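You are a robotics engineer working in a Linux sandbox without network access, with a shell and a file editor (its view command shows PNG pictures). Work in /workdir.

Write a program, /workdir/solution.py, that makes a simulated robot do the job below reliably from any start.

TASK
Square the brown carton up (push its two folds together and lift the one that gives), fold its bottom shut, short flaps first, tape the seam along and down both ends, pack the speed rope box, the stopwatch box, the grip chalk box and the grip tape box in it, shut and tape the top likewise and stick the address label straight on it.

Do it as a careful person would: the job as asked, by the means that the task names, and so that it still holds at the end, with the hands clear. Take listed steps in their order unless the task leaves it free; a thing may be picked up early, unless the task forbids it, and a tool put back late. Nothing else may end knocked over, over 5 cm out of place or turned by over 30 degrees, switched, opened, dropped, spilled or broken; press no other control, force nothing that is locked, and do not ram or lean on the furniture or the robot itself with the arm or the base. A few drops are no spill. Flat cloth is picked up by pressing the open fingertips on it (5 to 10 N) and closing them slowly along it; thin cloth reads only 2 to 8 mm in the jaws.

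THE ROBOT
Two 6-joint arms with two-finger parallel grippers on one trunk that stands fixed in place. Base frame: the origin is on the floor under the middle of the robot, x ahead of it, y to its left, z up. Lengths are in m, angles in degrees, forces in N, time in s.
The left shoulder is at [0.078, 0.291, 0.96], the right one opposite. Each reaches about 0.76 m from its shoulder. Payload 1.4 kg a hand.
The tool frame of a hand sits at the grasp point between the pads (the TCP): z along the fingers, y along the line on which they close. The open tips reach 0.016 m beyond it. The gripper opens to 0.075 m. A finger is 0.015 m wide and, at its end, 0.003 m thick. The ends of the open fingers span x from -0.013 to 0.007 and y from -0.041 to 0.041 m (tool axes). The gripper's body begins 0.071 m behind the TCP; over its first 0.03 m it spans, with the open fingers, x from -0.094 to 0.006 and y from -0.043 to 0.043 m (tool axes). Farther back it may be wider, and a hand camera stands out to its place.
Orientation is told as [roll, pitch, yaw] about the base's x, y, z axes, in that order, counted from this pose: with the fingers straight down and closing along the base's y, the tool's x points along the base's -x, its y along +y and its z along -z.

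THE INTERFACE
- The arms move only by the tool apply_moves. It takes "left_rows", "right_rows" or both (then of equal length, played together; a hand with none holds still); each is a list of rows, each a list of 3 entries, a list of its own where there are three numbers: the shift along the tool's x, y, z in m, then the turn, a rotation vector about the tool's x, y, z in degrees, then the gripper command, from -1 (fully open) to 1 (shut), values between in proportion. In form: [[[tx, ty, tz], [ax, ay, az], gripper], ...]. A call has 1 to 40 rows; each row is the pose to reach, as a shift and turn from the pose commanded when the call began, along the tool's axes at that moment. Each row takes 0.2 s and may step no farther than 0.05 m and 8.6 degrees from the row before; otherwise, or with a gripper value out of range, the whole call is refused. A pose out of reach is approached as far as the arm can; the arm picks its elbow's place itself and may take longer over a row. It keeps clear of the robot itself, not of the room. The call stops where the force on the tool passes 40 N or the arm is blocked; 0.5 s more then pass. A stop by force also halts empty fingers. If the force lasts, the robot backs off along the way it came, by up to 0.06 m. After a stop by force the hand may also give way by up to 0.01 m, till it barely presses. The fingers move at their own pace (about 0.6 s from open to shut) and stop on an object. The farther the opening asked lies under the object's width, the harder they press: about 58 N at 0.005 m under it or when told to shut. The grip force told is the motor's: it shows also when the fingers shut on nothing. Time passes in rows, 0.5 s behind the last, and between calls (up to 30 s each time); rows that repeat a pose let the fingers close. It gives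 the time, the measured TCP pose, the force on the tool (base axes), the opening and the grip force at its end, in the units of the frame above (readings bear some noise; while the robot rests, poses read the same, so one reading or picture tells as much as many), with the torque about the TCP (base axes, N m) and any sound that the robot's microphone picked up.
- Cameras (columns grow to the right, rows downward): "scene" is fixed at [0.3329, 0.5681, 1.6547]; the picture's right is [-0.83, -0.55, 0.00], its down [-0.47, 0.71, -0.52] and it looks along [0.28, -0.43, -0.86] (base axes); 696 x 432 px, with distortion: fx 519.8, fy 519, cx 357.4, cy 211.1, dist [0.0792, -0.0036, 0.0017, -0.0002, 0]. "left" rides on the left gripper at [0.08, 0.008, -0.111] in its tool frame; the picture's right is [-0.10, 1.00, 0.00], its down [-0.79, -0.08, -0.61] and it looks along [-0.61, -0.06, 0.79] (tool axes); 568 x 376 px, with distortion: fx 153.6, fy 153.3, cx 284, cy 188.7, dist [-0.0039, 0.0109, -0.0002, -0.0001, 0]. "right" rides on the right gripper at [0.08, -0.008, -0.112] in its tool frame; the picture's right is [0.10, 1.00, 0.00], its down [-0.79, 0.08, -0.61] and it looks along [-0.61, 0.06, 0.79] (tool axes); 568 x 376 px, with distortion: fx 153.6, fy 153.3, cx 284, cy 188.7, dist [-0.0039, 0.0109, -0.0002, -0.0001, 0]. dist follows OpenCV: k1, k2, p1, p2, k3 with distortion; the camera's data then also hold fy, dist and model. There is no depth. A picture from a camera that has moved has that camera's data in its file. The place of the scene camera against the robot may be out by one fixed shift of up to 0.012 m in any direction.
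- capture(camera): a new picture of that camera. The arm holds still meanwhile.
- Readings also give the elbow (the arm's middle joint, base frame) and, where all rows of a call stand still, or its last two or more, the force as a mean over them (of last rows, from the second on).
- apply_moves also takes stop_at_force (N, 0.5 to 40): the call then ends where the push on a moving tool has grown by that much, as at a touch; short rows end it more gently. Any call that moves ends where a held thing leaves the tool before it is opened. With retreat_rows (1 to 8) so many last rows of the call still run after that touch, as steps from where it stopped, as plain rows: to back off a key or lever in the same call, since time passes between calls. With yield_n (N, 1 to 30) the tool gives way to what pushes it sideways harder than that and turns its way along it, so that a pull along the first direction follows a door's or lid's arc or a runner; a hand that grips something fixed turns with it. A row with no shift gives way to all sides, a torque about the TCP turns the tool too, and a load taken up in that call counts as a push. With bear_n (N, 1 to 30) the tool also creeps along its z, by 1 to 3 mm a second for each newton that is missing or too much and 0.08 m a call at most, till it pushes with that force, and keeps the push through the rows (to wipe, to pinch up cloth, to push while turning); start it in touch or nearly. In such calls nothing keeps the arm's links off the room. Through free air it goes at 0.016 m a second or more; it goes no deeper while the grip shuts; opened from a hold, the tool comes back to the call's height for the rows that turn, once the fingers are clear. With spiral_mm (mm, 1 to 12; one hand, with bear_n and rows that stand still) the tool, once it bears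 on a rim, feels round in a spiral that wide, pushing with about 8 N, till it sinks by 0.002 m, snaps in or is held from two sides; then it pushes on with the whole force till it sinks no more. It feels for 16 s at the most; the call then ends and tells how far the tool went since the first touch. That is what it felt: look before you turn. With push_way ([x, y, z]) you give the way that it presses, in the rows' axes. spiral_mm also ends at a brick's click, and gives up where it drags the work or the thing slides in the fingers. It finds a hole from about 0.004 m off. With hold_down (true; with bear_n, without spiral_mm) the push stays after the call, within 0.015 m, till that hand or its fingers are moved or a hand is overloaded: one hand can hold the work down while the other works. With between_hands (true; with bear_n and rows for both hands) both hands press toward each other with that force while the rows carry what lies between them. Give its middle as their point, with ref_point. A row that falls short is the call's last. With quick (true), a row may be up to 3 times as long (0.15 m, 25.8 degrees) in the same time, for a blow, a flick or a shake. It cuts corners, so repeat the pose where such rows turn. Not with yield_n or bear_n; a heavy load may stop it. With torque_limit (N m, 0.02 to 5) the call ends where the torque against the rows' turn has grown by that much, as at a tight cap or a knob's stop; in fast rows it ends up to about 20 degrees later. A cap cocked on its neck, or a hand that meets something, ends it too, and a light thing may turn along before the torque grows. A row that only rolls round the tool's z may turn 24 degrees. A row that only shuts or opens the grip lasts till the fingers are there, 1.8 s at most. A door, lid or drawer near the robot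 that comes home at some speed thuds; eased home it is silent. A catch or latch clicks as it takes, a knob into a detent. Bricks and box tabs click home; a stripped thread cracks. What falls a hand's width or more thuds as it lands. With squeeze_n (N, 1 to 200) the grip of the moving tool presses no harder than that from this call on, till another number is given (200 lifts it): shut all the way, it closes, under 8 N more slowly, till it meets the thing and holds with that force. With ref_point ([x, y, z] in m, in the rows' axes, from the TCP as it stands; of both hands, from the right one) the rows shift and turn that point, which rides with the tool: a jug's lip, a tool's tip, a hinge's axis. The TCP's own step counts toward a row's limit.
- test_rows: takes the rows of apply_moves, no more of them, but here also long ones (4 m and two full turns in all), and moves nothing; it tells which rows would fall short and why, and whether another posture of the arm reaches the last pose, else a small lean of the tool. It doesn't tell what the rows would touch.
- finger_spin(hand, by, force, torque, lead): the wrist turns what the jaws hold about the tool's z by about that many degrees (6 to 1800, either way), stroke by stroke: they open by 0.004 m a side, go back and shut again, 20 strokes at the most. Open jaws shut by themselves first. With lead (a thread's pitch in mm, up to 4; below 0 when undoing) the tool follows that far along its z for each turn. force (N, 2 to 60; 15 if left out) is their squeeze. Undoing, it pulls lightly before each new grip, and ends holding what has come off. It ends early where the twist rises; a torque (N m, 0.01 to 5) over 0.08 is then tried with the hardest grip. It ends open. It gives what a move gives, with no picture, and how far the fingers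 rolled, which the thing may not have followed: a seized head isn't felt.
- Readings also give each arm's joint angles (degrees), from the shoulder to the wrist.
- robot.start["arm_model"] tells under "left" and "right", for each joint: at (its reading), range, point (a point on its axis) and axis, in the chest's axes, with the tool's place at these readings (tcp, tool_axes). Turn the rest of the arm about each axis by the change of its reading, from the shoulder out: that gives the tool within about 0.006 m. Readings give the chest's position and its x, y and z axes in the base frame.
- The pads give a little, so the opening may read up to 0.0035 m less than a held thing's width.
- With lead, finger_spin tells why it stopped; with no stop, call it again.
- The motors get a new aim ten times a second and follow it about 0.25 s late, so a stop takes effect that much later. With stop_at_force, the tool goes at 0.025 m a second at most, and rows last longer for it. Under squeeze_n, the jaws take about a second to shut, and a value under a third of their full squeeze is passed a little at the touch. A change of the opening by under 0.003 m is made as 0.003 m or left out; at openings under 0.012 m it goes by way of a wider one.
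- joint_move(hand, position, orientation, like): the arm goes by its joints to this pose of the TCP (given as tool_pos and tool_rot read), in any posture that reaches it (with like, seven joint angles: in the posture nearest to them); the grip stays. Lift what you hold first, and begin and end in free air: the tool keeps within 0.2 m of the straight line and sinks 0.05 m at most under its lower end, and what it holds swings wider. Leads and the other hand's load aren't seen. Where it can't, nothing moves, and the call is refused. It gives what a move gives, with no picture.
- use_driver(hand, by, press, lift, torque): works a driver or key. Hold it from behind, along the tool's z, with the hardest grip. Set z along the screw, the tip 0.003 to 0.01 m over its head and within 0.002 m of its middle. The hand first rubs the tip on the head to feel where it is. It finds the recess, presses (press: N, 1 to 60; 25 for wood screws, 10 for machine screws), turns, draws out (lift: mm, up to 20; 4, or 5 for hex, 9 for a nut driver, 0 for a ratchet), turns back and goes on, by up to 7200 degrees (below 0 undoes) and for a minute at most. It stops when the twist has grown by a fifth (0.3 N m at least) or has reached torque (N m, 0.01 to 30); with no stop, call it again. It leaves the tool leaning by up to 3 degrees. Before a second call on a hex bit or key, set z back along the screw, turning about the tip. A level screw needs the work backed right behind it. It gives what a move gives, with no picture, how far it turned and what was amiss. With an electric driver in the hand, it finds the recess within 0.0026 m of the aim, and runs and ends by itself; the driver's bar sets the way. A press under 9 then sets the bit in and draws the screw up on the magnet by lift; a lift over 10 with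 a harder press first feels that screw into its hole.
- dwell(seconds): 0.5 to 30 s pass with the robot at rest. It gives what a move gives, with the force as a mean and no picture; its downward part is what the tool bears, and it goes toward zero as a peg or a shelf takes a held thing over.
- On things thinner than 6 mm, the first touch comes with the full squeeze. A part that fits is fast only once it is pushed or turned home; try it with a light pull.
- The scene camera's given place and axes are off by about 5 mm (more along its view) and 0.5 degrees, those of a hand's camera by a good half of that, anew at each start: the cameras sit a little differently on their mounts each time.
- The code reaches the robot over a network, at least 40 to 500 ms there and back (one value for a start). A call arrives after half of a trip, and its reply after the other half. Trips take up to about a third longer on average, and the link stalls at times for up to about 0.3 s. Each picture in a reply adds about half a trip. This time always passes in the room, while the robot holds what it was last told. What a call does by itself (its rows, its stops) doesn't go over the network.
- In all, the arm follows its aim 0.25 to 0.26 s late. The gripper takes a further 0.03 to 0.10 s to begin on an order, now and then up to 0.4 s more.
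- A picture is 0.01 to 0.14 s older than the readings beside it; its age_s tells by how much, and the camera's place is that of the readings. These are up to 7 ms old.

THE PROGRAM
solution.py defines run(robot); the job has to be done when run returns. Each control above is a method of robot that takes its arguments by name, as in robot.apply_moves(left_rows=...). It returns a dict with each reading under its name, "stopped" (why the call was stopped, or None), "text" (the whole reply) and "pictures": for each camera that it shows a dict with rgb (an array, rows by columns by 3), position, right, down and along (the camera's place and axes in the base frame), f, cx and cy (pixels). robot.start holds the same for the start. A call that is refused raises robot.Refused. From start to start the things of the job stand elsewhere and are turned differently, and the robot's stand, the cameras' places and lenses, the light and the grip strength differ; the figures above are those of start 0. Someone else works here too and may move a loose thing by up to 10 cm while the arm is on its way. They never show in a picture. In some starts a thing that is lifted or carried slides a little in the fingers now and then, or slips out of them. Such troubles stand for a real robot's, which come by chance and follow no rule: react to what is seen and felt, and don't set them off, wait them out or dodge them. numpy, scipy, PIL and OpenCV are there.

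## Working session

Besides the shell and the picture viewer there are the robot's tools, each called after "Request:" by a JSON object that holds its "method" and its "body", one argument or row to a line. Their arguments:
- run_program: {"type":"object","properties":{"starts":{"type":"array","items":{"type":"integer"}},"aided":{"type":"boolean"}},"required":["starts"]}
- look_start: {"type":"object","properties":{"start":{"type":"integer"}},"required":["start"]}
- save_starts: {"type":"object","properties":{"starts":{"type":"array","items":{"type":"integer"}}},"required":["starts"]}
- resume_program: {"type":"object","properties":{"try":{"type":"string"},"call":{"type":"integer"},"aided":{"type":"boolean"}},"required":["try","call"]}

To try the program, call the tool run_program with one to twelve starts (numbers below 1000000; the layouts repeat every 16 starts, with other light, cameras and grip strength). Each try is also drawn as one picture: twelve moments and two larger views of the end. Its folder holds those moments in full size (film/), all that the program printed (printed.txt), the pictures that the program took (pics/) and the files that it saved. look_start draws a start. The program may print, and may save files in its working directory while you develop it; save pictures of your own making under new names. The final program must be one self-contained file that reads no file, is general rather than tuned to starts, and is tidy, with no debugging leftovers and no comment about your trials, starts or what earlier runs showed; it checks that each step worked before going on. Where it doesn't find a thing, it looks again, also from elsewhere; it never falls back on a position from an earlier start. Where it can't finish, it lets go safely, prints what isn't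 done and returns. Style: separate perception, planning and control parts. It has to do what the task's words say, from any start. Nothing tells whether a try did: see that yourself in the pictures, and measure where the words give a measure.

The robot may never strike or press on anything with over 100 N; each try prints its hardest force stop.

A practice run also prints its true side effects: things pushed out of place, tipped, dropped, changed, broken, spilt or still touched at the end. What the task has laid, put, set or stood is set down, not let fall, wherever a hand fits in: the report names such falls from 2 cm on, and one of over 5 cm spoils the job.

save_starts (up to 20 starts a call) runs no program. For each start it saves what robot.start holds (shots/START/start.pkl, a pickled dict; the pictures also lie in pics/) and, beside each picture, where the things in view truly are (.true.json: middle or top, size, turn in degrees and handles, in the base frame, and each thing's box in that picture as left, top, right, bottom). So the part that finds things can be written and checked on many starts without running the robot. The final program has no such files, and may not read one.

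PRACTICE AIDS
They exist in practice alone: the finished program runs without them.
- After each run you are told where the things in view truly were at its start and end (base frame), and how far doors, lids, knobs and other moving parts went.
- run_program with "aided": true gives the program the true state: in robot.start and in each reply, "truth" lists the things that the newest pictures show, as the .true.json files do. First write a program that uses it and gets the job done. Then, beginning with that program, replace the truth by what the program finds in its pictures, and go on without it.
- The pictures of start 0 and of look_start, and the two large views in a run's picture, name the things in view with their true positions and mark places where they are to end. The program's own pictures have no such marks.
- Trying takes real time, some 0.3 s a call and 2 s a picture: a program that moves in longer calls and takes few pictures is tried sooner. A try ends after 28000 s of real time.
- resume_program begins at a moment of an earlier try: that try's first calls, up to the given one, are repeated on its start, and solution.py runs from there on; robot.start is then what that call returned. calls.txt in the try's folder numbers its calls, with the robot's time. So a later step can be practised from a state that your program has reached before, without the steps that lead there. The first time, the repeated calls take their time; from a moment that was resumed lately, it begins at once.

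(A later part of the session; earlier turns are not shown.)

```bash
cd /workdir/dev; cat src/08_seeing.py src/12_tracking.py; sed -n '/^def take_stock/,$p' src/10_calibration.py
```

```text
# =====================================================================================
# Perception: colours, edges, and fitting a model to pictures
# =====================================================================================

# Hue and its tolerance, then the ranges of saturation and brightness, all relative to the colour of the table.
COLOURS = {"card": (-51, 17, (0.17, 0.44), (-1.15, 9)), "tape": (-58, 12, (0.47, 9), (-1.6, 9)),
           "orange": (-42, 22, (0.24, 9), (-1.6, 9)), "red": (-2, 14, (0.35, 9), (-1.8, 9)),
           "purple": (63, 17, (0.18, 9), (-2.2, 9)), "blue": (132, 20, (0.18, 9), (-2.2, 9)),
           "green": (211, 10, (0.22, 9), (-2.2, 9)), "mat": (195, 8, (0.2, 0.85), (-2, 9)),
           "white": (0, 400, (-1, 0.15), (0.12, 9)), "dark": (0, 400, (-1, 0.3), (-9, -0.55)),
           "drawing": (-45, 25, (0.13, 9), (-2, 0.3))}
PRINTED = [colour for colour, _ in Box.KINDS.values()]
DAB = cv2.getStructuringElement(cv2.MORPH_ELLIPSE, (9, 9))


def within(values, low, high, blur):
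    return np.clip(0.5 + np.minimum(values - low, high - values) / blur, 0, 1)


def tints(rgb):
    """Red and blue against green, and brightness, on a logarithmic scale."""
    r, g, b = np.moveaxis(np.log(np.asarray(rgb, np.float32) + 8), -1, 0)
    return np.stack([r - g, b - g, (r + g + b) / 3], -1)


def sample(image, pixels, outside=0.0):
    flat = np.ascontiguousarray(pixels.reshape(len(pixels), -1, 2), np.float32)
    values = cv2.remap(image, flat, None, cv2.INTER_LINEAR, borderValue=(outside,) * 4)
    return values.reshape(pixels.shape[:-1] + image.shape[2:])


class View(Camera):
    """A picture with its camera, and with what the robot itself covers in it."""

    STEP = 4

    def __init__(self, picture, name):
        super().__init__(picture)
        self.name, self.rgb = name, np.ascontiguousarray(picture["rgb"], np.uint8)
        self.hidden = np.zeros(self.rgb.shape[:2], bool)
        self.angles, self.clear_to, self.neutral, self.cache = None, None, vec(-0.08, -0.02, 4.9), {}

    def coarse_rays(self):
        if "rays" not in self.cache:
            rows, columns = self.hidden.shape
            pixels = np.stack(np.meshgrid(np.arange(2, columns, self.STEP), np.arange(2, rows, self.STEP)), -1)
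            self.cache["rays"] = self.bearings(pixels).reshape(*pixels.shape[:2], 3)
        return self.cache["rays"] @ self.pose.R.T

    def mark_robot(self, balls):
        rays, centres, radii = self.coarse_rays(), balls[:, :3] - self.pose.p, balls[:, 3]
        along = rays @ centres.T
        covered = (along > 0) & ((centres ** 2).sum(1) - along ** 2 < radii ** 2)
        self.clear_to = np.where(self.hidden, np.float32(0), self.in_full(np.where(covered, along - radii, 9).min(-1)))
        self.clear_to = self.behind([TRUNK]).clear_to

    def in_full(self, depth):
        return cv2.resize(cv2.erode(depth.astype(np.float32), np.ones((3, 3), np.uint8)), self.hidden.shape[::-1],
                          interpolation=cv2.INTER_NEAREST)

    def behind(self, blocks):
        """This view with what these blocks cover taken as unseen."""
        rays, view = self.coarse_rays(), copy.copy(self)
        depth = Blocks(blocks).hits(self.pose.p, rays.reshape(-1, 3)).min(0, initial=9).reshape(rays.shape[:2])
        view.clear_to = np.minimum(self.clear_to, self.in_full(depth))
        return view

    def shows(self, points, pixels=None):
        """Which of these points lie in the picture and are not covered."""
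        pixels = self.project(points) if pixels is None else pixels
        return sample(self.clear_to, pixels) > np.linalg.norm(points - self.pose.p, axis=-1)

    def table_tints(self):
        rays = self.coarse_rays()
        points = self.pose.p + rays * ((TABLE - self.pose.p[2]) / np.minimum(rays[..., 2:], -1e-3))
        found = tints(self.rgb[2::self.STEP, 2::self.STEP])
        pale = np.hypot(found[..., 0] + 0.08, found[..., 1] + 0.02) < 0.16
        return found[pale & (abs(points[..., :2] - (0.54, -0.05)) < (0.14, 0.55)).all(-1) & self.shows(points)]

    def balance(self, neutral):
        """Takes over the camera's colour of the table, at the brightness that the table has in this picture."""
        table = self.table_tints()
        self.neutral, self.cache = np.r_[neutral[:2], np.median(table[:, 2]) if len(table) > 150 else neutral[2]], {}

    def tint(self):
        if "tint" not in self.cache:
            self.cache["tint"] = tints(cv2.GaussianBlur(self.rgb, (0, 0), 0.6)) - self.neutral.astype(np.float32)
        return self.cache["tint"]

    def likeness(self, material):
        """From 0 to 1, how much each pixel looks like this material."""
        if material not in self.cache:
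            red, blue, brightness = np.moveaxis(self.tint(), -1, 0)
            hue, tolerance, saturations, brightnesses = COLOURS[material]
            tolerance = tolerance + 22 * (self.rgb.max(-1) > 244)
            like = (within(wrap(np.degrees(np.arctan2(blue, red)) - hue), -tolerance, tolerance, 8)
                    * within(np.hypot(red, blue), *saturations, 0.08)
                    * within(brightness, *brightnesses, 0.25)).astype(np.float32)
            self.cache[material] = cv2.morphologyEx(like, cv2.MORPH_CLOSE, DAB) if material in PRINTED else like
        return self.cache[material]


def all_lines(blocks):
    return np.vstack([block.lines() for block in blocks])


class Edges:
    """Short pieces of a model's edges in one view, each with the picture's edges that lie across its normal."""

    PEAKS = 4

    def __init__(self, view, blocks, others, reach):
        self.view, lines = view, all_lines(blocks)
        counts = np.linalg.norm(lines[:, 1] - lines[:, 0], axis=1) * view.K[0, 0] / np.linalg.norm(lines.mean(1) - view.pose.p, axis=1)
        counts = np.where(counts < 2.5, 0, np.ceil(np.minimum(counts, 150) / 11)).astype(int)
        self.line = np.repeat(np.arange(len(lines)), counts)
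        self.share = np.concatenate([(np.arange(n) + 0.5) / n for n in counts])
        self.points = self.on(lines)
        along = (lines[self.line, 1] - lines[self.line, 0]) / counts[self.line, None] * 0.3
        self.pixels = view.project(self.points)
        self.tangent = view.project(self.points + along) - self.pixels
        length = np.linalg.norm(self.tangent, axis=1) + 1e-9
        self.normal = self.tangent[:, ::-1] * (-1, 1) / length[:, None]
        self.offsets, self.weights = np.zeros((2, len(self.line), self.PEAKS))
        self.gradient = np.zeros((len(self.line), 3))
        self.keep((length > 0.7) & (length < 20))
        if len(self.line):
            self.keep(view.shows(self.points[:, None], self.pixels[:, None] + vec(-3, 0, 3)[:, None] * self.normal[:, None]).all(1))
        sides = self.visible_sides(blocks, others) if len(self.line) else None
        if len(self.line):
            self.gradient = np.stack([((view.project(self.points + 1e-4 * axis) - self.pixels) * self.normal).sum(1) / 1e-4
                                      for axis in np.eye(3)], 1)
            self.measure(sides, reach)

    def on(self, lines):
        return lines[self.line, 0] + self.share[:, None] * (lines[self.line, 1] - lines[self.line, 0])

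    def keep(self, which):
        for name in ("line", "share", "points", "pixels", "tangent", "normal", "offsets", "weights", "gradient"):
            setattr(self, name, getattr(self, name)[which])

    def visible_sides(self, blocks, others):
        """Drops hidden pieces and seams within a plane; returns the materials on the two sides of the others."""
        view, scene = self.view, Blocks(blocks + others)
        rays = self.points - view.pose.p
        distance = np.linalg.norm(rays, axis=1)
        seen = scene.hits(view.pose.p, rays / distance[:, None]).min(0) > distance - 0.002
        self.keep(seen)
        if not seen.any():
            return None
        own = {block.material for block in blocks}
        kinds = np.array([block.material if block.material in own else "" for block in blocks + others])
        materials, normals, spots = [], [], []
        for side in (-0.8, 0.8):
            rays = view.bearings(self.pixels + side * self.normal) @ view.pose.R.T
            hits = scene.hits(view.pose.p, rays)
            block, depth = hits.argmin(0), hits.min(0)
            spots.append(view.pose.p + rays * np.minimum(depth, 9)[:, None])
            local = np.einsum("nj,njk->nk", spots[-1] - scene.p[block, 0], scene.R[block])
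            normals.append(scene.R[block, :, (abs(local) - scene.half[block, 0]).argmax(1)])
            materials.append(np.where(depth < 9, kinds[block], ""))
        flush = (abs((normals[0] * normals[1]).sum(1)) > 0.97) & (abs(((spots[0] - spots[1]) * normals[0]).sum(1)) < 0.003)
        real = (materials[0] != materials[1]) | (~flush & (materials[0] != ""))
        self.keep(real)
        return materials[0][real], materials[1][real]

    def measure(self, sides, reach):
        """Finds the strongest edges across each piece, weighted by how well the colours beside them fit."""
        half = int(np.clip(reach * np.median(np.linalg.norm(self.gradient, axis=1)), 3, 25)) + 3
        steps = np.arange(-half, half + 0.1, 0.5)
        grid = (self.pixels[:, None, None] + steps[:, None, None] * self.normal[:, None, None]
                + vec(-1.2, -0.4, 0.4, 1.2)[:, None] * self.tangent[:, None, None])
        profile = sample(self.view.tint(), grid).mean(2)
        slope = np.linalg.norm(profile[:, 2:] - profile[:, :-2], axis=-1)[:, 4:-4]
        middle, before, after = slope[:, 1:-1], slope[:, :-2], slope[:, 2:]
        weights = np.where((middle > before) & (middle >= after), middle ** 2 / (middle ** 2 + 0.04 ** 2), 0)
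        offsets = steps[6:-6] + 0.25 * np.clip((after - before) / (2 * middle - before - after + 1e-9), -1, 1)
        clear = self.view.shows(self.points[:, None, None], grid).all(2)
        weights *= clear[:, :-12] & clear[:, 12:]
        for material in set(np.concatenate(sides)) - {""}:
            likeness = sample(self.view.likeness(material), grid).mean(2)
            beside = [(likeness[:, :-12] + likeness[:, 2:-10]) / 2, (likeness[:, 10:-2] + likeness[:, 12:]) / 2]
            least = 0.5 if material in PRINTED else 0.15
            for own, other, like in zip(sides, sides[::-1], beside):
                weights[own == material] *= least + (1 - least) * like[own == material]
                weights[(own != material) & (other == material)] *= 1 - 0.85 * like[(own != material) & (other == material)]
        best = np.argsort(-weights, axis=1)[:, :self.PEAKS]
        self.offsets, self.weights = np.take_along_axis(offsets, best, 1), np.take_along_axis(weights, best, 1)


def match_edges(shifts, offsets, weights, blur):
    """For pieces shifted along their normals: how well each is matched, and the offset that draws it."""
    nearness = weights * np.exp(-0.5 * ((shifts[..., None] - offsets) / blur) ** 2)
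    matched = nearness.sum(-1)
    return matched, (nearness * offsets).sum(-1) / (matched + 1e-9)


def fit(vary, spread, views, others=(), reach=0.012, rounds=2):
    """The thing vary(x) that best fits the edges in the views, for x about as large as `spread`.

    It carries `support` (the share of its edges that were found), `score` and the uncertainty of x (`doubt`)."""
    x, spread, rng = np.zeros(len(spread)), np.asarray(spread, float), np.random.default_rng(0)
    for turn in range(rounds):
        blocks = vary(*x).blocks()
        edges = [Edges(view, blocks, list(others), reach / (1 + turn)) for view in views]
        lines = all_lines(blocks)
        motions = [(all_lines(vary(*(x + 0.01 * step)).blocks()) - lines) * 100 for step in np.diag(spread)]
        J = np.vstack([np.stack([(e.gradient * e.on(motion)).sum(1) for motion in motions], 1) for e in edges])
        offsets, weights = np.vstack([e.offsets for e in edges]), np.vstack([e.weights for e in edges])
        tries = rng.normal(size=(1 if turn else 16, len(x))) * (0 if turn else 0.7)
        tries[0] = 0
        for blur in (1.2, 1.0, 0.8, 0.8, 0.8) if turn else (3, 2.4, 2, 1.6, 1.3, 1.0, 1.0, 0.8, 0.8):
            matched, drawn = match_edges(tries @ J.T, offsets, weights, blur)
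            weight = matched / (matched + 0.15) / blur ** 2 / 3
            normal = np.einsum("sm,mi,mj->sij", weight, J, J, optimize=True) + np.eye(len(x))
            tries = np.linalg.solve(normal, ((weight * drawn) @ J - x / spread)[..., None])[..., 0]
        scores = (np.log(1 + matched / 0.15) - 0.5).sum(1) / 3 - 0.5 * ((tries + x / spread) ** 2).sum(1)
        best = scores.argmax()
        x = x + spread * tries[best]
    return vary(*x).but(support=np.minimum(matched[best], 1).sum() / (len(J) + 5), score=scores[best], pieces=len(J),
                        doubt=spread * np.sqrt(np.diag(np.linalg.inv(normal[best]))))


def search(thing, views, extent, turns, places=3, each=4):
    """Guesses at which the thing's colours fill its shape, within this extent (x, y) about its pose and among these turns.

    Yields some guesses for each of the best places."""
    cell, layer = 0.005, 0.025
    parts = [(b.material, b.inner_points(0.012) - thing.pose.p * (1, 1, 0)) for b in thing.marks()]
    reach = int(max(np.linalg.norm(points[:, :2], axis=1).max() for _, points in parts) / cell) + 2
    xs, ys = [np.arange(-int(half / cell) - reach, int(half / cell) + reach + 1) * cell for half in extent]
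    plane = np.stack(np.meshgrid(xs, ys, [0], indexing="ij"), -1)[:, :, 0] + thing.pose.p * (1, 1, 0)
    slices = {}
    for material, points in parts:
        for level in set(np.round(points[:, 2] / layer)):
            slices.setdefault((material, level), []).append(points[np.round(points[:, 2] / layer) == level])
    scores = np.zeros((len(turns), len(xs) - 2 * reach, len(ys) - 2 * reach))
    for (material, _), points in slices.items():
        points = np.vstack(points)
        level, votes, seen = plane + Z * points[:, 2].mean(), 0, 0
        for view in views:
            pixels = view.project(level)
            shows = view.shows(level, pixels)
            votes, seen = votes + shows * sample(view.likeness(material), pixels), seen + shows
        votes = ((votes + 0.1) / (seen + 1)).astype(np.float32)
        for k, turn in enumerate(turns):
            cells = np.round((points @ rz(turn).T)[:, :2] / cell).astype(int) + reach
            stamp = np.zeros((2 * reach + 1, 2 * reach + 1), np.float32)
            np.add.at(stamp, tuple(cells.T), 1)
            scores[k] += cv2.matchTemplate(votes, stamp, cv2.TM_CCORR)
    scores /= sum(len(points) for _, points in parts)
    for _ in range(places):
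        guesses, around = [], np.unravel_index(scores.argmax(), scores.shape)[1:]
        for _ in range(each):
            k, i, j = np.unravel_index(scores.argmax(), scores.shape)
            guesses.append(thing.varied(xs[i + reach], ys[j + reach], turns[k]).but(filled=scores[k, i, j]))
            scores[abs(np.array(turns) - turns[k]) < 16, max(i - 3, 0):i + 4, max(j - 3, 0):j + 4] = 0
        scores[:, max(around[0] - 12, 0):around[0] + 13, max(around[1] - 12, 0):around[1] + 13] = 0
        yield guesses


def hulls(things):
    return [block for thing in things for block in thing.hull()]


def find(thing, views, extent, turns, known=(), each=4):
    """The thing where the views show it, within an extent about its pose and at one of these turns from it; or None."""
    others = hulls(known)
    for guesses in search(thing, [view.behind(others) for view in views], extent, turns, each=each):
        best = max((fit(guess.varied, (0.008, 0.008, 8), views, others, 0.014) for guess in guesses), key=lambda t: t.score)
        best = max(best, fit(best.varied, (0.014, 0.014, 10), views, others, 0.022), key=lambda t: t.score)
        if best.support > thing.SUPPORT:
            return best
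    return None


# =====================================================================================
# Perception: following the things through the job
# =====================================================================================

def by_score(thing):
    return thing.score


def recognise(guesses, views, known, extent=0.12, turns=30):
    """The best fit at one of the guesses or within an extent about the first; None if the views do not bear it out."""
    others = hulls(known)
    fits = [fit(guess.varied, (0.008, 0.008, 5), views, others, 0.016) for guess in guesses]
    for k, form in enumerate([guesses[0]] + guesses[0].other_forms()):
        found = find(form, views, (extent, extent), np.arange(-turns, turns + 1, 6), known, each=2)
        fits += [found.but(score=found.score - 2 * k)] if found else []
    best = max(fits, key=by_score)
    return best if best.support > best.SUPPORT else None


def edge_score(blocks, views, others):
    """How well the views bear out the edges of these blocks, just where they are."""
    edges = [Edges(view, blocks, others, 0.004) for view in views]
    offsets, weights = np.vstack([e.offsets for e in edges]), np.vstack([e.weights for e in edges])
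    matched = match_edges(np.zeros(len(offsets)), offsets, weights, 1.3)[0]
    return (np.log(1 + matched / 0.15) - 0.5).sum() / 3


def fit_carton(carton, views, known, flaps):
    """The carton with its shear and these upper flaps as the views show them. Each flap has a range of angles."""
    others = hulls(known)
    for wall, (low, high) in flaps.items():
        rest = others + [block for k, block in enumerate(carton.blocks()) if k != 4 + wall]
        carton = carton.folded({wall: max(np.arange(low, high + 1, 5), key=lambda angle: edge_score([carton.flap(wall, angle)], views, rest)
                                          - min(abs(angle - carton.upper[wall]) / 15, 2))})

    def vary(x, y, yaw, shear, *bends):
        bent = carton.folded({wall: carton.upper[wall] + bend for wall, bend in zip(flaps, bends)})
        return bent.sheared(carton.shear + shear, 3).varied(x, y, yaw)

    return fit(vary, (0.004, 0.004, 2, 3) + (4,) * len(flaps), views, others, 0.01)


def fit_in_hand(thing, tool, views, others):
    """A thing, given in the tool's frame, where it has slid to between the jaws."""
    def vary(x, y, z, *turn):
        return thing.but(pose=tool @ Pose((x, y, z), rotation(turn)) @ thing.pose)

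    found = fit(vary, (0.005, 0.001, 0.005, 1, 6, 1), views, others, 0.016)
    return found.but(pose=tool.inverse() @ found.pose)


def tape_track(carton, stretch):
    """Points across the tape's way (rows), from the near end wall (below -0.103) over the top to the far one, and their normals."""
    along, across = np.meshgrid(np.arange(*stretch, 0.005), (-0.058, -0.045, -0.008, 0.008, 0.045, 0.058), indexing="ij")
    down = np.maximum(0, abs(along) - 0.103)
    points = np.stack([np.clip(along, -0.103, 0.103), across, 0.05 - down], -1)
    return carton.pose.at(points), np.where(down[:, :1] > 0, np.sign(along[:, :1]) * X, Z) @ carton.pose.R.T


def fit_contents(carton, views, packed):
    """The packed boxes, which are given and returned in the carton's frame, where the views show them."""
    return packed
def take_stock(arms, views):
    """Calibrates the arms on views of the whole table and returns the things in them by name; None for those not found."""
    calibration, things = Calibration(arms, views), {}

    def add(name, *guess, **settings):
        things[name] = find(guess[0], views, *guess[1:], [t for t in things.values() if t and type(t) is not Mat], **settings)

    def refine(*stages):
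        names = [name for name, thing in things.items() if thing]
        for reach, blur in stages:
            things.update(zip(names, calibration.refine([things[name] for name in names], reach, blur)))

    add("carton", Carton.lying(0.45, -0.08, -90, 3.4), (0.2, 0.25), np.arange(-96, 97, 6), each=2)
    add("mat", Mat(Pose((0.45, -0.1, MAT - 0.001))), (0.16, 0.2), np.arange(-8, 9, 4), each=1)
    add("tape gun", Gun(Pose((0.5, -0.42, Gun.HEIGHT))), (0.22, 0.25), np.arange(0, 360, 6), each=2)
    if all(things.values()):
        refine((0.025, 7), (0.015, 3), (0.008, 1.5))
        middle = things["mat"].pose.p
        add("label feeder", Feeder(Pose((middle[0] + 0.26, -0.3, TABLE + Feeder.SIZE[2] / 2))), (0.15, 0.25), np.arange(-48, 49, 6))
        for name, (_, size) in Box.KINDS.items():
            add(name, Box(name, Pose((middle[0] + 0.1, 0.05, TABLE + size[2] / 2))), (0.23, 0.48), np.arange(0, 180, 6))
        refine((0.015, 3), (0.008, 1.5), (0.006, 1))
        masked = [view.behind(hulls(filter(None, things.values()))) for view in views]
        placard = next(search(Placard(Pose((middle[0] + 0.28, 0.08, TABLE))), masked, (0.15, 0.3), np.arange(-20, 21, 4)))[0]
        if placard.filled > 0.35:
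            things["placard"] = placard
    return things
```

```bash
cd /workdir/dev; cat hooks.py; sed -n '1,/^class Arm/p' src/05_models.py
```

```text
"""tracing, checkpoints and truth for real runs. solution.py: from hooks import *; def run(robot): full(robot)"""
import sys,zlib,inspect,traceback; sys.path.insert(0,'/workdir/dev')
from dk import *
from sv import gauge
from scipy.optimize import least_squares
class S: n=0; TR={}; G=Pose(FREE); top=False; depth=0; w=None; aid=False; log=None; looks=0; verbose=False
def say(*a):
    if S.log is None: S.log=open('trace.txt','a')
    print(*a,file=S.log,flush=True)
def note(o):
    for t in o.get('truth',[]): S.TR[t['name'].replace('brown carton','C')]=dict(t,n=S.n)
_call=Hands.call
def call(s,control,**k):
    try: o=_call(s,control,**k)
    except s.robot.Refused as e: S.n+=1; say('   !! REFUSED',S.n,control,e); raise
    S.n+=1; note(o)
    extra=[l for l in o["text"].split("\n") if l and not l.startswith(('left_','right_','chest','clock','taken','stops so far')) and 'joints allow' not in l]
    if extra or o.get('stopped'): say('   !!',S.n,control,o.get('stopped'),str(extra)[:300])
    if control=='apply_moves':
        f=sys._getframe(1)
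        while f and not f.f_code.co_filename.endswith('40_skills.py'): f=f.f_back
        who=f'{f.f_code.co_name}:{f.f_lineno}' if f else '?'
        with open('moves.txt','a') as g:
            print(S.n,f"{s.reading['clock']:.0f}s",who,*[f"{h[0]} lag{np.round(s.lag(h)*1e3).astype(int)} F{np.round(s.exerted(h)).astype(int)} w{s.opening(h)*1e3:.1f}" for h in HANDS if h+'_rows' in k],brief(),file=g)
    return o
Hands.call=call
def fresh(): return {k:t for k,t in S.TR.items() if t['n']==S.n}
def true_gun_in_hand(w):
    t=fresh().get('red tape gun'); c=w and w.cargo.get('right')
    if not t or not c or c.name!='tape gun': return None
    tool=w.hands.pose('right'); P=tool@c.thing.pose; a,b=P.local(S.G.at(t['centre'])),P.local(S.G.at(t['handles'][0])); d=a-b
    return c.thing.but(pose=c.thing.pose@Pose((a[0]+0.002,0,a[2]-0.002),ry(-atand(d[2],d[0]))))
def gun_text():
    g=true_gun_in_hand(S.w)
    if not g: return ''
    d=GUN_TAPING_GRASP@g.pose if abs(g.pose.R[1,1]-GUN_TAPING_GRASP.R[1,1])<1 else GUN_CARRYING_GRASP@g.pose
    return f" gun{np.round((d.at(GUN_TAPING_GRASP.p)-GUN_TAPING_GRASP.p)*1e3).astype(int)} r{rotvec(d.R)[1]:.0f} t{fresh()['red tape gun']['tilt']} "
def brief():
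    T=fresh(); c=T.get('C')
    l=T.get('address label'); l=f"label{l['centre']} y{l['yaw']} t{l['tilt']} " if l and S.top and S.w and ('address label' in S.w.things or 'label' in str(inspect.stack(0)[4:9])) else ''
    return '| '+l+gun_text()+(f"{c['centre']} y{c['yaw']:.0f} t{c['tilt']} " if c else '')+' '.join(f"{''.join(w[0] for w in k.split()[1:])}={t['now']:.0f}" for k,t in sorted(T.items()) if 'now' in t and (('top' in k)==S.top or k=='C left wall'))
WALL={'right':0,'back':1,'left':2,'front':3}
def true_carton(est,T,G,top):
    if top: est=Carton(est.pose@Pose(FREE,ry(180)),180-est.shear)
    fl=[(WALL[k.split()[1]],1 if 'bottom' in k else -1,t) for k,t in T.items() if k.startswith('C ') and k.endswith('flap')]
    if len(fl)<2: return None
    sh=[t['now'] if 'back' not in k else 180-t['now'] for k,t in T.items() if k.startswith('C ') and k.endswith('wall')]
    shear=max(3.4,np.mean(sh)) if sh else est.shear
    def res(x,R0):
        c=Carton(Pose(est.pose.p+x[:3],rotation(x[3:]*500)@R0),shear); r=[]
        for w,e,t in fl:
            h=c.hinge(w); r+=[*(h.at(Z*c.HINGE[w]*(e-1))-G.at(t['pivot'])),*(0.05*(-e*h.R[:,0]-G.R@t['axis']))]
        return r
    best=min(((least_squares(res,np.zeros(6),args=(R0,)),R0) for R0 in (est.pose.R,rx(90)@est.pose.R,ry(90)@est.pose.R)),key=lambda a:a[0].cost); x,R0=best[0].x,best[1]
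    up=[np.nan]*4; lo=[np.nan]*4
    for w,e,t in fl: (up if e>0 else lo)[w]=t['now']
    c=Carton(Pose(est.pose.p+x[:3],rotation(x[3:]*500)@R0),shear,up,lo)
    if top: m=lambda a:[a[2],a[1],a[0],a[3]]; c=Carton(c.pose@Pose(FREE,ry(180)),180-shear,m(lo),m(up))
    return c.but(res=np.sqrt(2*best[0].cost/len(fl)))
def true_thing(name,est,T,G,top):
    if name=='carton': return true_carton(est,T,G,top)
    t=T.get({'tape gun':'red tape gun','label feeder':'address label'}.get(name,name))
    if t is None: return None
    P=G@Pose(t['centre'],rz(t['yaw']))
    if name=='label feeder': P=P@Pose(FREE,rz(90))@Pose((0.044,0,-0.0385))
    if name=='address label': P=P@Pose(FREE,rz(90))
    if name in Box.KINDS or name=='address label':
        if abs(wrap(P.yaw-est.pose.yaw))>90: P=P@Pose(FREE,rz(180))
    if name in Box.KINDS:
        size=Box.KINDS[name][1]; est=est.but(size=size[[0,2,1]] if 60<t['tilt']<120 else size)
    return est.but(pose=P,tilt=t['tilt'])
def tell(t):
    s=f"({t.pose.p[0]:.3f},{t.pose.p[1]:.3f},{t.pose.p[2]:.3f}) y{t.pose.yaw:.0f}"
    if isinstance(t,Carton): s+=f" zz{t.pose.R[2,2]:.1f} sh{t.shear:.0f} up["+' '.join(f'{a:.0f}' for a in t.upper)+']'
    return s
def compare(f,t):
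    if t is None: return 'no truth'
    d=(f.pose.p-t.pose.p)*1e3; r=rotvec(f.pose.R@t.pose.R.T); s=f"ERR {d[0]:.0f},{d[1]:.0f},{d[2]:.0f} y{r[2]:.1f} t{np.hypot(*r[:2]):.0f}"
    if isinstance(f,Carton): s+=f" sh{f.shear-t.shear:.0f} up["+' '.join(f'{a-b:.0f}' for a,b in zip(f.upper,t.upper))+']'
    elif t.tilt: s+=f' TILT {t.tilt}'
    if isinstance(f,Box) and f.size[1]!=t.size[1]: s+=' WRONGFORM'
    return s
def dump(kind,*a):
    os.makedirs('looks',exist_ok=True)
    def strip(o):
        if isinstance(o,View): o=copy.copy(o); o.cache={}
        return [strip(x) for x in o] if type(o) is list else o
    open(f'looks/{S.n:04}_{kind}.pkl','wb').write(zlib.compress(pickle.dumps(([strip(x) for x in a],fresh_all(),S.G,S.top)),1))
def fresh_all(): return {k:t for k,t in S.TR.items() if t['n']>=S.moved}
S.moved=0
_send=Hands.send
def send(s,*a):
    try: return _send(s,*a)
    finally:
        if any(s.push[h].any() for h in HANDS) or S.w and (S.w.cargo or S.w.pinching): S.moved=S.n
Hands.send=send
def load(f): return pickle.loads(zlib.decompress(open(f,'rb').read()))
_identify=Worker.identify
def identify(w,name,guesses,views,*a):
    t0=time.process_time(); f=_identify(w,name,guesses,views,*a); dump('id',name,list(guesses),views,*a)
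    T=fresh_all(); t=true_thing(name,f or guesses[0],T,S.G,S.top)
    say(' '*S.depth+f"  ~{S.n} {name} {len(views)}v",'NOT FOUND' if f is None else f"{tell(f)} sup{f.support:.2f} {compare(f,t)}",f'{time.process_time()-t0:.1f}s','' if f or not t else 'true '+tell(t))
    if S.aid and t is not None:
        g=f or guesses[0]
        if name=='carton': t=t.but(upper=tuple(b if np.isnan(a) else min(a,90) for a,b in zip(t.upper,g.upper)),lower=g.lower,pose=g.put(*t.pose.p[:2],g.pose.yaw-rotvec(g.pose.R@t.pose.R.T)[2]).pose)
        return t
    return f
Worker.identify=identify
_cargo=Worker.check_cargo
def check_cargo(w,hand,views):
    c=w.cargo[hand]; tool=w.hands.pose(hand); before=c.thing; dump('cargo',c.name,c.thing,tool,views,w.in_sight(c.name))
    try:
        g=_cargo(w,hand,views); t=S.aid and true_gun_in_hand(w)
        if t: say('      true gun vs fit',np.round(c.thing.pose.local(t.pose.p)*1e3),np.round(rotvec(c.thing.pose.R.T@t.pose.R))); c.thing=t; g=c.grasp
        return g
    finally:
        t=fresh_all().get({'tape gun':'red tape gun'}.get(c.name,c.name)); d=c.thing.pose.p-before.pose.p
        say(' '*S.depth+f"  ~{S.n} cargo {c.name} moved {np.round(d*1e3)} {np.round(rotvec(c.thing.pose.R@before.pose.R.T))} sup{getattr(c.thing,'support',0):.2f}",
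            '' if not t else f"ERR(tool) {np.round((c.thing.pose.p-tool.local(S.G.at(t['centre'])))*1e3)} tilt {t['tilt']} mine {math.degrees(math.acos(np.clip((tool@c.thing.pose).R[2,2],-1,1))):.0f}")
Worker.check_cargo=check_cargo
for _n in ('judge_tape','judge_inside'):
    def _w(f,n):
        def g(w,*a):
            dump(n,*a); r=f(w,*a); say(' '*S.depth+f'  ~{S.n} {n}',r); return r
        return g
    if hasattr(Worker,_n): setattr(Worker,_n,_w(getattr(Worker,_n),_n))
_stock=Worker.stock
def stock(w,views):
    dump('stock',views,w.hands.arms); _stock(w,views)
    pickle.dump(w.lens,open('lens.pkl','wb')); W=w.things
    if 'C' in S.TR:
        o=things(S.TR); o['tape gun']=o.get('gun'); o['label feeder']=o.get('feeder'); N_=[n for n in ['carton','tape gun',*Box.KINDS] if W.get(n) and o.get(n)]
        S.G=gauge([W[n] for n in N_],[o[n] for n in N_])
        for n,f in W.items(): say('   ',n,f and tell(f),compare(f,true_thing(n,f,S.TR,S.G,False)) if f and o.get(n) else '')
Worker.stock=stock
def checkpoint(w,name):
    H=w.hands; keep=H.robot,H.reading,w.lens; H.robot=None; H.reading={k:v for k,v in H.reading.items() if k not in('pictures','truth')}; w.lens=None
    with open('states.pkl','ab') as f: pickle.dump((S.n,name,pickle.dumps((w,S.TR,S.G,S.top,S.moved))),f)
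    H.robot,H.reading,w.lens=keep
def traced(f,name):
    @functools.wraps(f)
    def g(w,*a,**k):
        checkpoint(w,name); say(' '*S.depth+f"{S.n} {w.hands.reading['clock']:.0f}s {name}",*[x if isinstance(x,(str,int)) else tell(x) for x in a if isinstance(x,(str,int,Thing))]); S.depth+=1
        try: return f(w,*a,**k)
        except Failed as e: say(' '*S.depth+f'{S.n} FAILED in {name}: {e}'); raise
        finally: S.depth-=1
    return g
QUIET={'spring_back','holding_force','mat_front','mat_right','glide_poses','box_at','look_at_flaps','sealing_place','tumbling_place','take_by_the_sides','leave_the_sides','bring'}
for n,f in list(sol.__dict__.items()):
    if inspect.isfunction(f) and f.__code__.co_filename.endswith('40_skills.py') and f.__code__.co_varnames[:1]==('worker',) and n not in QUIET and not n.endswith('_needs'):
        sol.__dict__[n]=globals()[n]=traced(f,n)
for n in ('recover','finish','survey'): setattr(Worker,n,traced(getattr(Worker,n),n))
sol.STEPS=tuple((a,getattr(sol,f.__name__,None) or getattr(Worker,f.__name__)) for a,f in sol.STEPS)
_turned=sol.turn_over
def _print(*a): say('   PRINT',*a)
sol.print=lambda *a:(print(*a),_print(*a))
_to=sol.turned_over
def _turned_over(c):
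    if sys._getframe(1).f_code.co_name=='turn_over': S.top=True
    return _to(c)
sol.turned_over=_turned_over
def restore(run,n,name=None):
    d=sorted(glob.glob(f'/workdir/runs/{run}*'))[-1]; f=open(d+'/states.pkl','rb')
    while True:
        k,nm,b=pickle.load(f)
        if k==n and name in(None,nm): break
    w,S.TR,S.G,S.top,S.moved=pickle.loads(b); S.n=n; S.w=w; w.lens=pickle.load(open(d+'/lens.pkl','rb'))
    return w
def resume(robot,run,n,name=None):
    w=restore(run,n,name); H=w.hands; H.robot=robot; pickle.dump(w.lens,open('lens.pkl','wb'))
    if 'left_tool_pos' in robot.start:
        gap=max(H.read_pose(h).gap(Pose(robot.start[h+'_tool_pos'],from_rpy(*robot.start[h+'_tool_rot'])))[0] for h in HANDS)
        assert gap<0.004,f'wrong call {gap}'
    return w
def steps(w,first=0,last=99,before=None):
    try:
        if before: before()
        for what,step in sol.STEPS[first:last]: step(w)
        print('DONE')
    except (Failed,w.hands.robot.Refused) as e: sol.print('STOPPED',e); return
    except Exception: say(traceback.format_exc()); raise
    if last>=len(sol.STEPS): w.finish()
    else: checkpoint(w,'end'); say(S.n,'end')
def begin(robot):
    note(robot.start); S.w=Worker(robot); return S.w
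def full(robot,last=99): steps(begin(robot),0,last)


# =====================================================================================
# Models: the shapes of the things, and of the robot among them
# =====================================================================================

TABLE, MAT = 0.72, 0.722
MAT_SIZE = vec(0.30, 0.42, 0.002)
CORNERS = np.array([(x, y, z) for x in (-1, 1) for y in (-1, 1) for z in (-1, 1)], float)
EDGES = np.array([(a, b) for b in range(8) for a in range(b) if abs(CORNERS[a] - CORNERS[b]).sum() == 2])


class Block:
    """A cuboid of one material."""

    def __init__(self, pose, size, material=None):
        self.pose, self.half, self.material = pose, np.asarray(size, float) / 2, material

    def corners(self):
        return self.pose.at(CORNERS * self.half)

    def lines(self):
        return self.corners()[EDGES]

    def inner_points(self, step):
        counts = np.maximum(1, np.round(2 * self.half / step)).astype(int)
        grid = np.meshgrid(*[(2 * np.arange(n) + 1) / n - 1 for n in counts])
        return self.pose.at(np.stack(grid, -1).reshape(-1, 3) * self.half)


class Disc(Block):
    """A cylinder about its z axis."""

    RIM = np.array([(cosd(a), sind(a), 1) for a in range(0, 361, 20)])

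    def lines(self):
        rim = self.pose.at(self.RIM * self.half)
        return np.stack([rim[:-1], rim[1:]], 1)

    def inner_points(self, step):
        points = super().inner_points(step)
        return points[np.linalg.norm(self.pose.local(points)[:, :2], axis=1) < self.half[0]]


class Blocks:
    """Many blocks, arranged for measuring distances and casting rays."""

    def __init__(self, blocks):
        self.R = np.array([b.pose.R for b in blocks]).reshape(-1, 3, 3)
        self.p = np.array([b.pose.p for b in blocks]).reshape(-1, 1, 3)
        self.half = np.array([b.half for b in blocks]).reshape(-1, 1, 3)
        self.round = np.array([isinstance(b, Disc) for b in blocks], bool)

    def distances(self, points):
        """From each block (rows) to each point (columns); negative inside."""
        local = (points - self.p) @ self.R
        local[self.round, :, 0] = np.linalg.norm(local[self.round, :, :2], axis=-1)
        local[self.round, :, 1] = 0
        beyond = abs(local) - self.half
        return np.linalg.norm(np.maximum(beyond, 0), axis=-1) + np.minimum(beyond.max(-1), 0)

    def hits(self, origin, rays):
        """How far along each unit ray (columns) each block (rows) begins."""
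        o, d = (origin - self.p) @ self.R, rays @ self.R + 1e-12
        near, far = (-np.sign(d) * self.half - o) / d, (np.sign(d) * self.half - o) / d
        for k in np.flatnonzero(self.round):
            a, b = (d[k, :, :2] ** 2).sum(1), d[k, :, :2] @ o[k, 0, :2]
            square = b * b - a * ((o[k, 0, :2] ** 2).sum() - self.half[k, 0, 0] ** 2)
            root = np.sign(square) * np.sqrt(abs(square))
            near[k, :, :2], far[k, :, :2] = ((-b - root) / a)[:, None], ((-b + root) / a)[:, None]
        near, far = near.max(-1), far.min(-1)
        return np.where((near < far) & (near > 0), near, np.inf)


class Thing:
    """Something with a pose; its blocks follow from that."""

    SUPPORT = 0.3  # the share of its edges that pictures must show for it to count as found

    def __init__(self, pose):
        self.pose = pose

    def but(self, **changes):
        other = copy.copy(self)
        other.__dict__.update(changes)
        return other

    def varied(self, x, y, yaw):
        return self.but(pose=Pose(self.pose.p + (x, y, 0), rz(yaw) @ self.pose.R))

    def put(self, x, y, yaw):
        return self.varied(x - self.pose.p[0], y - self.pose.p[1], yaw - self.pose.yaw)

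    def other_forms(self):
        """How else it may be found lying."""
        return []

    def hull(self):
        """Blocks that cover all of it."""
        return self.blocks()

    def marks(self):
        """Blocks whose colours it shows from every side."""
        return self.blocks()

    def corners(self):
        return np.vstack([block.corners() for block in self.blocks()])

    def footing(self):
        """The points that have to stand over the table."""
        return self.pose.p[None]


class Mat(Thing):
    SUPPORT = 0.2

    def blocks(self):
        return [Block(self.pose, MAT_SIZE, "mat")]


class Box(Thing):
    """One of the goods. Its size is given as it lies: length, width, height."""

    KINDS = {"speed rope box": ("orange", vec(0.15, 0.048, 0.036)), "grip chalk box": ("green", vec(0.07, 0.052, 0.036)),
             "grip tape box": ("purple", vec(0.09, 0.046, 0.034)), "stopwatch box": ("blue", vec(0.085, 0.056, 0.028))}
    CENTRE_OF_MASS, WEIGHT = FREE, 1.1

    def __init__(self, name, pose):
        super().__init__(pose)
        self.name = name
        self.colour, self.size = self.KINDS[name]

    def other_forms(self):
        return [self.but(size=self.size[[0, 2, 1]], pose=self.pose + (self.size[1] - self.size[2]) / 2 * Z)]

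    def on_the_mat(self):
        return self.pose.p[2] - self.size[2] / 2 > MAT - 0.001

    def blocks(self):
        return [Block(self.pose, self.size, self.colour)]


class Gun(Thing):
    """The tape gun: x from the handle toward the roller, z along the axis of its roll."""

    HEIGHT = TABLE + 0.029
    ROLLER, CENTRE_OF_MASS, WEIGHT = vec(0.141, -0.05, 0), vec(0.02, 0, -0.005), 4.5
    PARTS = [(Block, (-0.087, -0.0177, -0.001), (0.127, 0.02, 0.028), "red"),
             (Disc, (0.0365, 0.01, -0.001), (0.108, 0.108, 0.048), "tape"),
             (Disc, (0.0365, 0.01, 0.0), (0.07, 0.07, 0.048), "red"),
             (Disc, (0.141, -0.05, -0.003), (0.024, 0.024, 0.05), "dark")]

    def blocks(self):
        return [kind(self.pose @ Pose(place), size, material) for kind, place, size, material in self.PARTS]

    def hull(self):
        return self.blocks() + [Block(self.pose @ Pose((0.1, -0.02, -0.003), rz(-35)), (0.09, 0.05, 0.052))]


class Label(Thing):
    """The address label: x along its long side."""

    SIZE = vec(0.085, 0.06, 0.0004)

    def blocks(self):
        return [Block(self.pose, self.SIZE, "white")]


class Feeder(Thing):
    """The label feeder with its label: x points away from the side on which the label stands out."""

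    SIZE, SUPPORT = vec(0.107, 0.117, 0.073), 0.18

    def label(self):
        return Label(self.pose @ Pose((-0.045, 0, self.SIZE[2] / 2 + 0.001)))

    def blocks(self):
        return [Block(self.pose, self.SIZE, "dark")] + self.label().blocks()

    def marks(self):
        return [Block(self.pose @ Pose((-0.05, 0, -0.012)), (0.004, 0.115, 0.048), "dark")] + self.label().blocks()


class Placard(Thing):
    """The leaning sheet with the instructions, seen from the middle of its foot. It is known by its brown drawings."""

    DRAWINGS = [(0.153, 0.22), (0.05, 0.228), (-0.052, 0.23), (-0.152, 0.23), (0.153, 0.138), (0.053, 0.14), (-0.05, 0.13),
                (0.11, 0.052), (-0.1, 0.046)]

    def blocks(self):
        return [Block(self.pose @ Pose(FREE, ry(30)) @ Pose((0, y, z)), (0.002, 0.05, 0.05), "drawing") for y, z in self.DRAWINGS]

    def hull(self):
        return [Block(self.pose @ Pose(FREE, ry(30)) @ Pose((0.01, 0, 0.152)), (0.03, 0.43, 0.31))]


class Carton(Thing):
    """The carton, seen from the middle of its walls: x along the long walls, z toward the end that is worked on.

    Walls and flaps count 0 (+x, short), 1 (+y, long), 2 (-x, short), 3 (-y, long). `shear` is the angle between the
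    walls (90: square); a flap's angle is 0 in line with its wall and 90 when shut."""

    LENGTH, WIDTH, FLAP, BOARD = 0.202, 0.152, 0.075, 0.0037
    HINGE = (0.044, 0.048, 0.044, 0.048)
    WEIGHT = 0.9

    def __init__(self, pose, shear=90.0, upper=(0, 0, 0, 0), lower=(0, 0, 0, 0)):
        super().__init__(pose)
        self.shear, self.upper, self.lower = shear, tuple(upper), tuple(lower)

    @classmethod
    def lying(cls, x, y, yaw, shear):
        """The carton on its long wall, with the flaps of the bottom toward its frame's -y."""
        return cls(Pose((x, y, MAT + 0.002 + cls.WIDTH / 2 * sind(shear)), rz(yaw) @ rx(90)), shear)

    def hinge(self, wall):
        """The frame of an upper flap's hinge: x along it, y inward, z up the wall."""
        across = vec(cosd(self.shear), sind(self.shear), 0)
        middle = [X * self.LENGTH, across * self.WIDTH, -X * self.LENGTH, -across * self.WIDTH][wall] / 2
        return self.pose @ Pose(middle + Z * self.HINGE[wall], rz([self.shear, 180, 180 + self.shear, 0][wall]))

    def sheared(self, shear, wall):
        """With another shear, and this wall where it is."""
        other = self.but(shear=shear)
        return other.but(pose=self.pose + (self.hinge(wall).p - other.hinge(wall).p))

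    def folded(self, angles):
        """With the upper flaps that are named by their walls at these angles."""
        return self.but(upper=tuple(angles.get(wall, angle) for wall, angle in enumerate(self.upper)))

    @property
    def heading(self):
        """The yaw of its long walls, unless it lies on one of them."""
        return atand(-self.pose.R[0, 1], self.pose.R[1, 1])

    def stands(self):
        return self.pose.R[2, 2] > 0.9

    def loose_flaps(self):
        """The ranges in which the upper flaps may be found."""
        return dict.fromkeys(range(4), (-70, 90)) if self.stands() else {}

    def likely_upsets(self):
        """Itself, and how it may lie after a mishap."""
        if abs(self.pose.R[2, 1]) > 0.9:
            return [self] + [self.sheared(shear, 3) for shear in (3.4, 25, 40, 55, 70, 82)]
        return [self]

    def footing(self):
        return np.vstack([wall.corners() for wall in self.blocks()[:4]])

    def surrounds(self, point):
        return (abs(self.pose.local(point)[:2]) < (self.LENGTH / 2, self.WIDTH / 2)).all()

    def span(self, wall):
        return self.LENGTH if wall % 2 else self.WIDTH

    def flap(self, wall, angle, end=1):
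        turned = Pose(Z * self.HINGE[wall] * (end - 1), ry(90 - 90 * end) @ rx(-angle))
        return Block(self.hinge(wall) @ turned @ Pose(Z * self.FLAP / 2), (self.span(wall) - 0.008, self.BOARD, self.FLAP), "card")

    def blocks(self):
        walls = [Block(self.hinge(k) @ Pose(-Z * self.HINGE[k]), (self.span(k), self.BOARD, 2 * self.HINGE[k]), "card")
                 for k in range(4)]
        return (walls + [self.flap(k, angle) for k, angle in enumerate(self.upper)]
                + [self.flap(k, angle, -1) for k, angle in enumerate(self.lower)])


TRUNK = Block(Pose((0, 0, 0.75)), (0.2, 0.53, 0.16))
FINGER_BALLS = np.array([(0, 0.001, 0.012, 0.005), (-0.004, 0.003, 0.0, 0.009), (-0.01, 0.005, -0.018, 0.013),
                         (-0.008, 0.009, -0.04, 0.014), (-0.03, 0.009, -0.04, 0.014), (-0.01, 0.013, -0.062, 0.015),
                         (-0.052, 0.013, -0.062, 0.015)])
BODY_BALLS = np.array([(x, y, -0.087, 0.018) for x in (-0.08, -0.044, -0.01) for y in (-0.043, -0.014, 0.014, 0.043)]
                      + [(0.085, y, -0.122, 0.026) for y in (-0.008, 0.008)]
                      + [(-0.044, 0, -0.125, 0.034), (-0.08, 0, -0.165, 0.032), (0.035, 0, -0.125, 0.015)])


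def placed(balls, pose):
    """Balls are rows of x, y, z and radius."""
    return np.column_stack([pose.at(balls[:, :3]), balls[:, 3]])


def arm_balls(arm, angles, opening):
    """Balls that cover the fingers, the hand, the forearm and (the last five) the upper arm."""
    (shoulder, elbow, wrist, cuff), tool = arm.chain(angles)
    finger, steps = FINGER_BALLS + (0, opening / 2, 0, 0), np.linspace(0, 1, 6)[:, None]
    links = np.vstack([cuff, (cuff + wrist) / 2, wrist + steps * (elbow - wrist), elbow + steps[1:] * (shoulder - elbow)])
    return np.vstack([placed(np.vstack([finger, finger * (1, -1, 1, 1), BODY_BALLS]), tool),
                      np.column_stack([links, [0.042] * 8 + [0.05] * 5])])


def thing_balls(thing):
    """Balls that about cover a thing."""
    rows = []
    for block in thing.hull():
        radius = max(block.half.min(), 0.012)
        points = block.inner_points(1.5 * radius)
        rows.append(np.column_stack([points, np.full(len(points), radius if block.half.min() > 0.005 else 0.005)]))
        if not isinstance(block, Disc):
            rows.append(np.column_stack([block.corners(), np.zeros(8)]))
    return np.vstack(rows)
```

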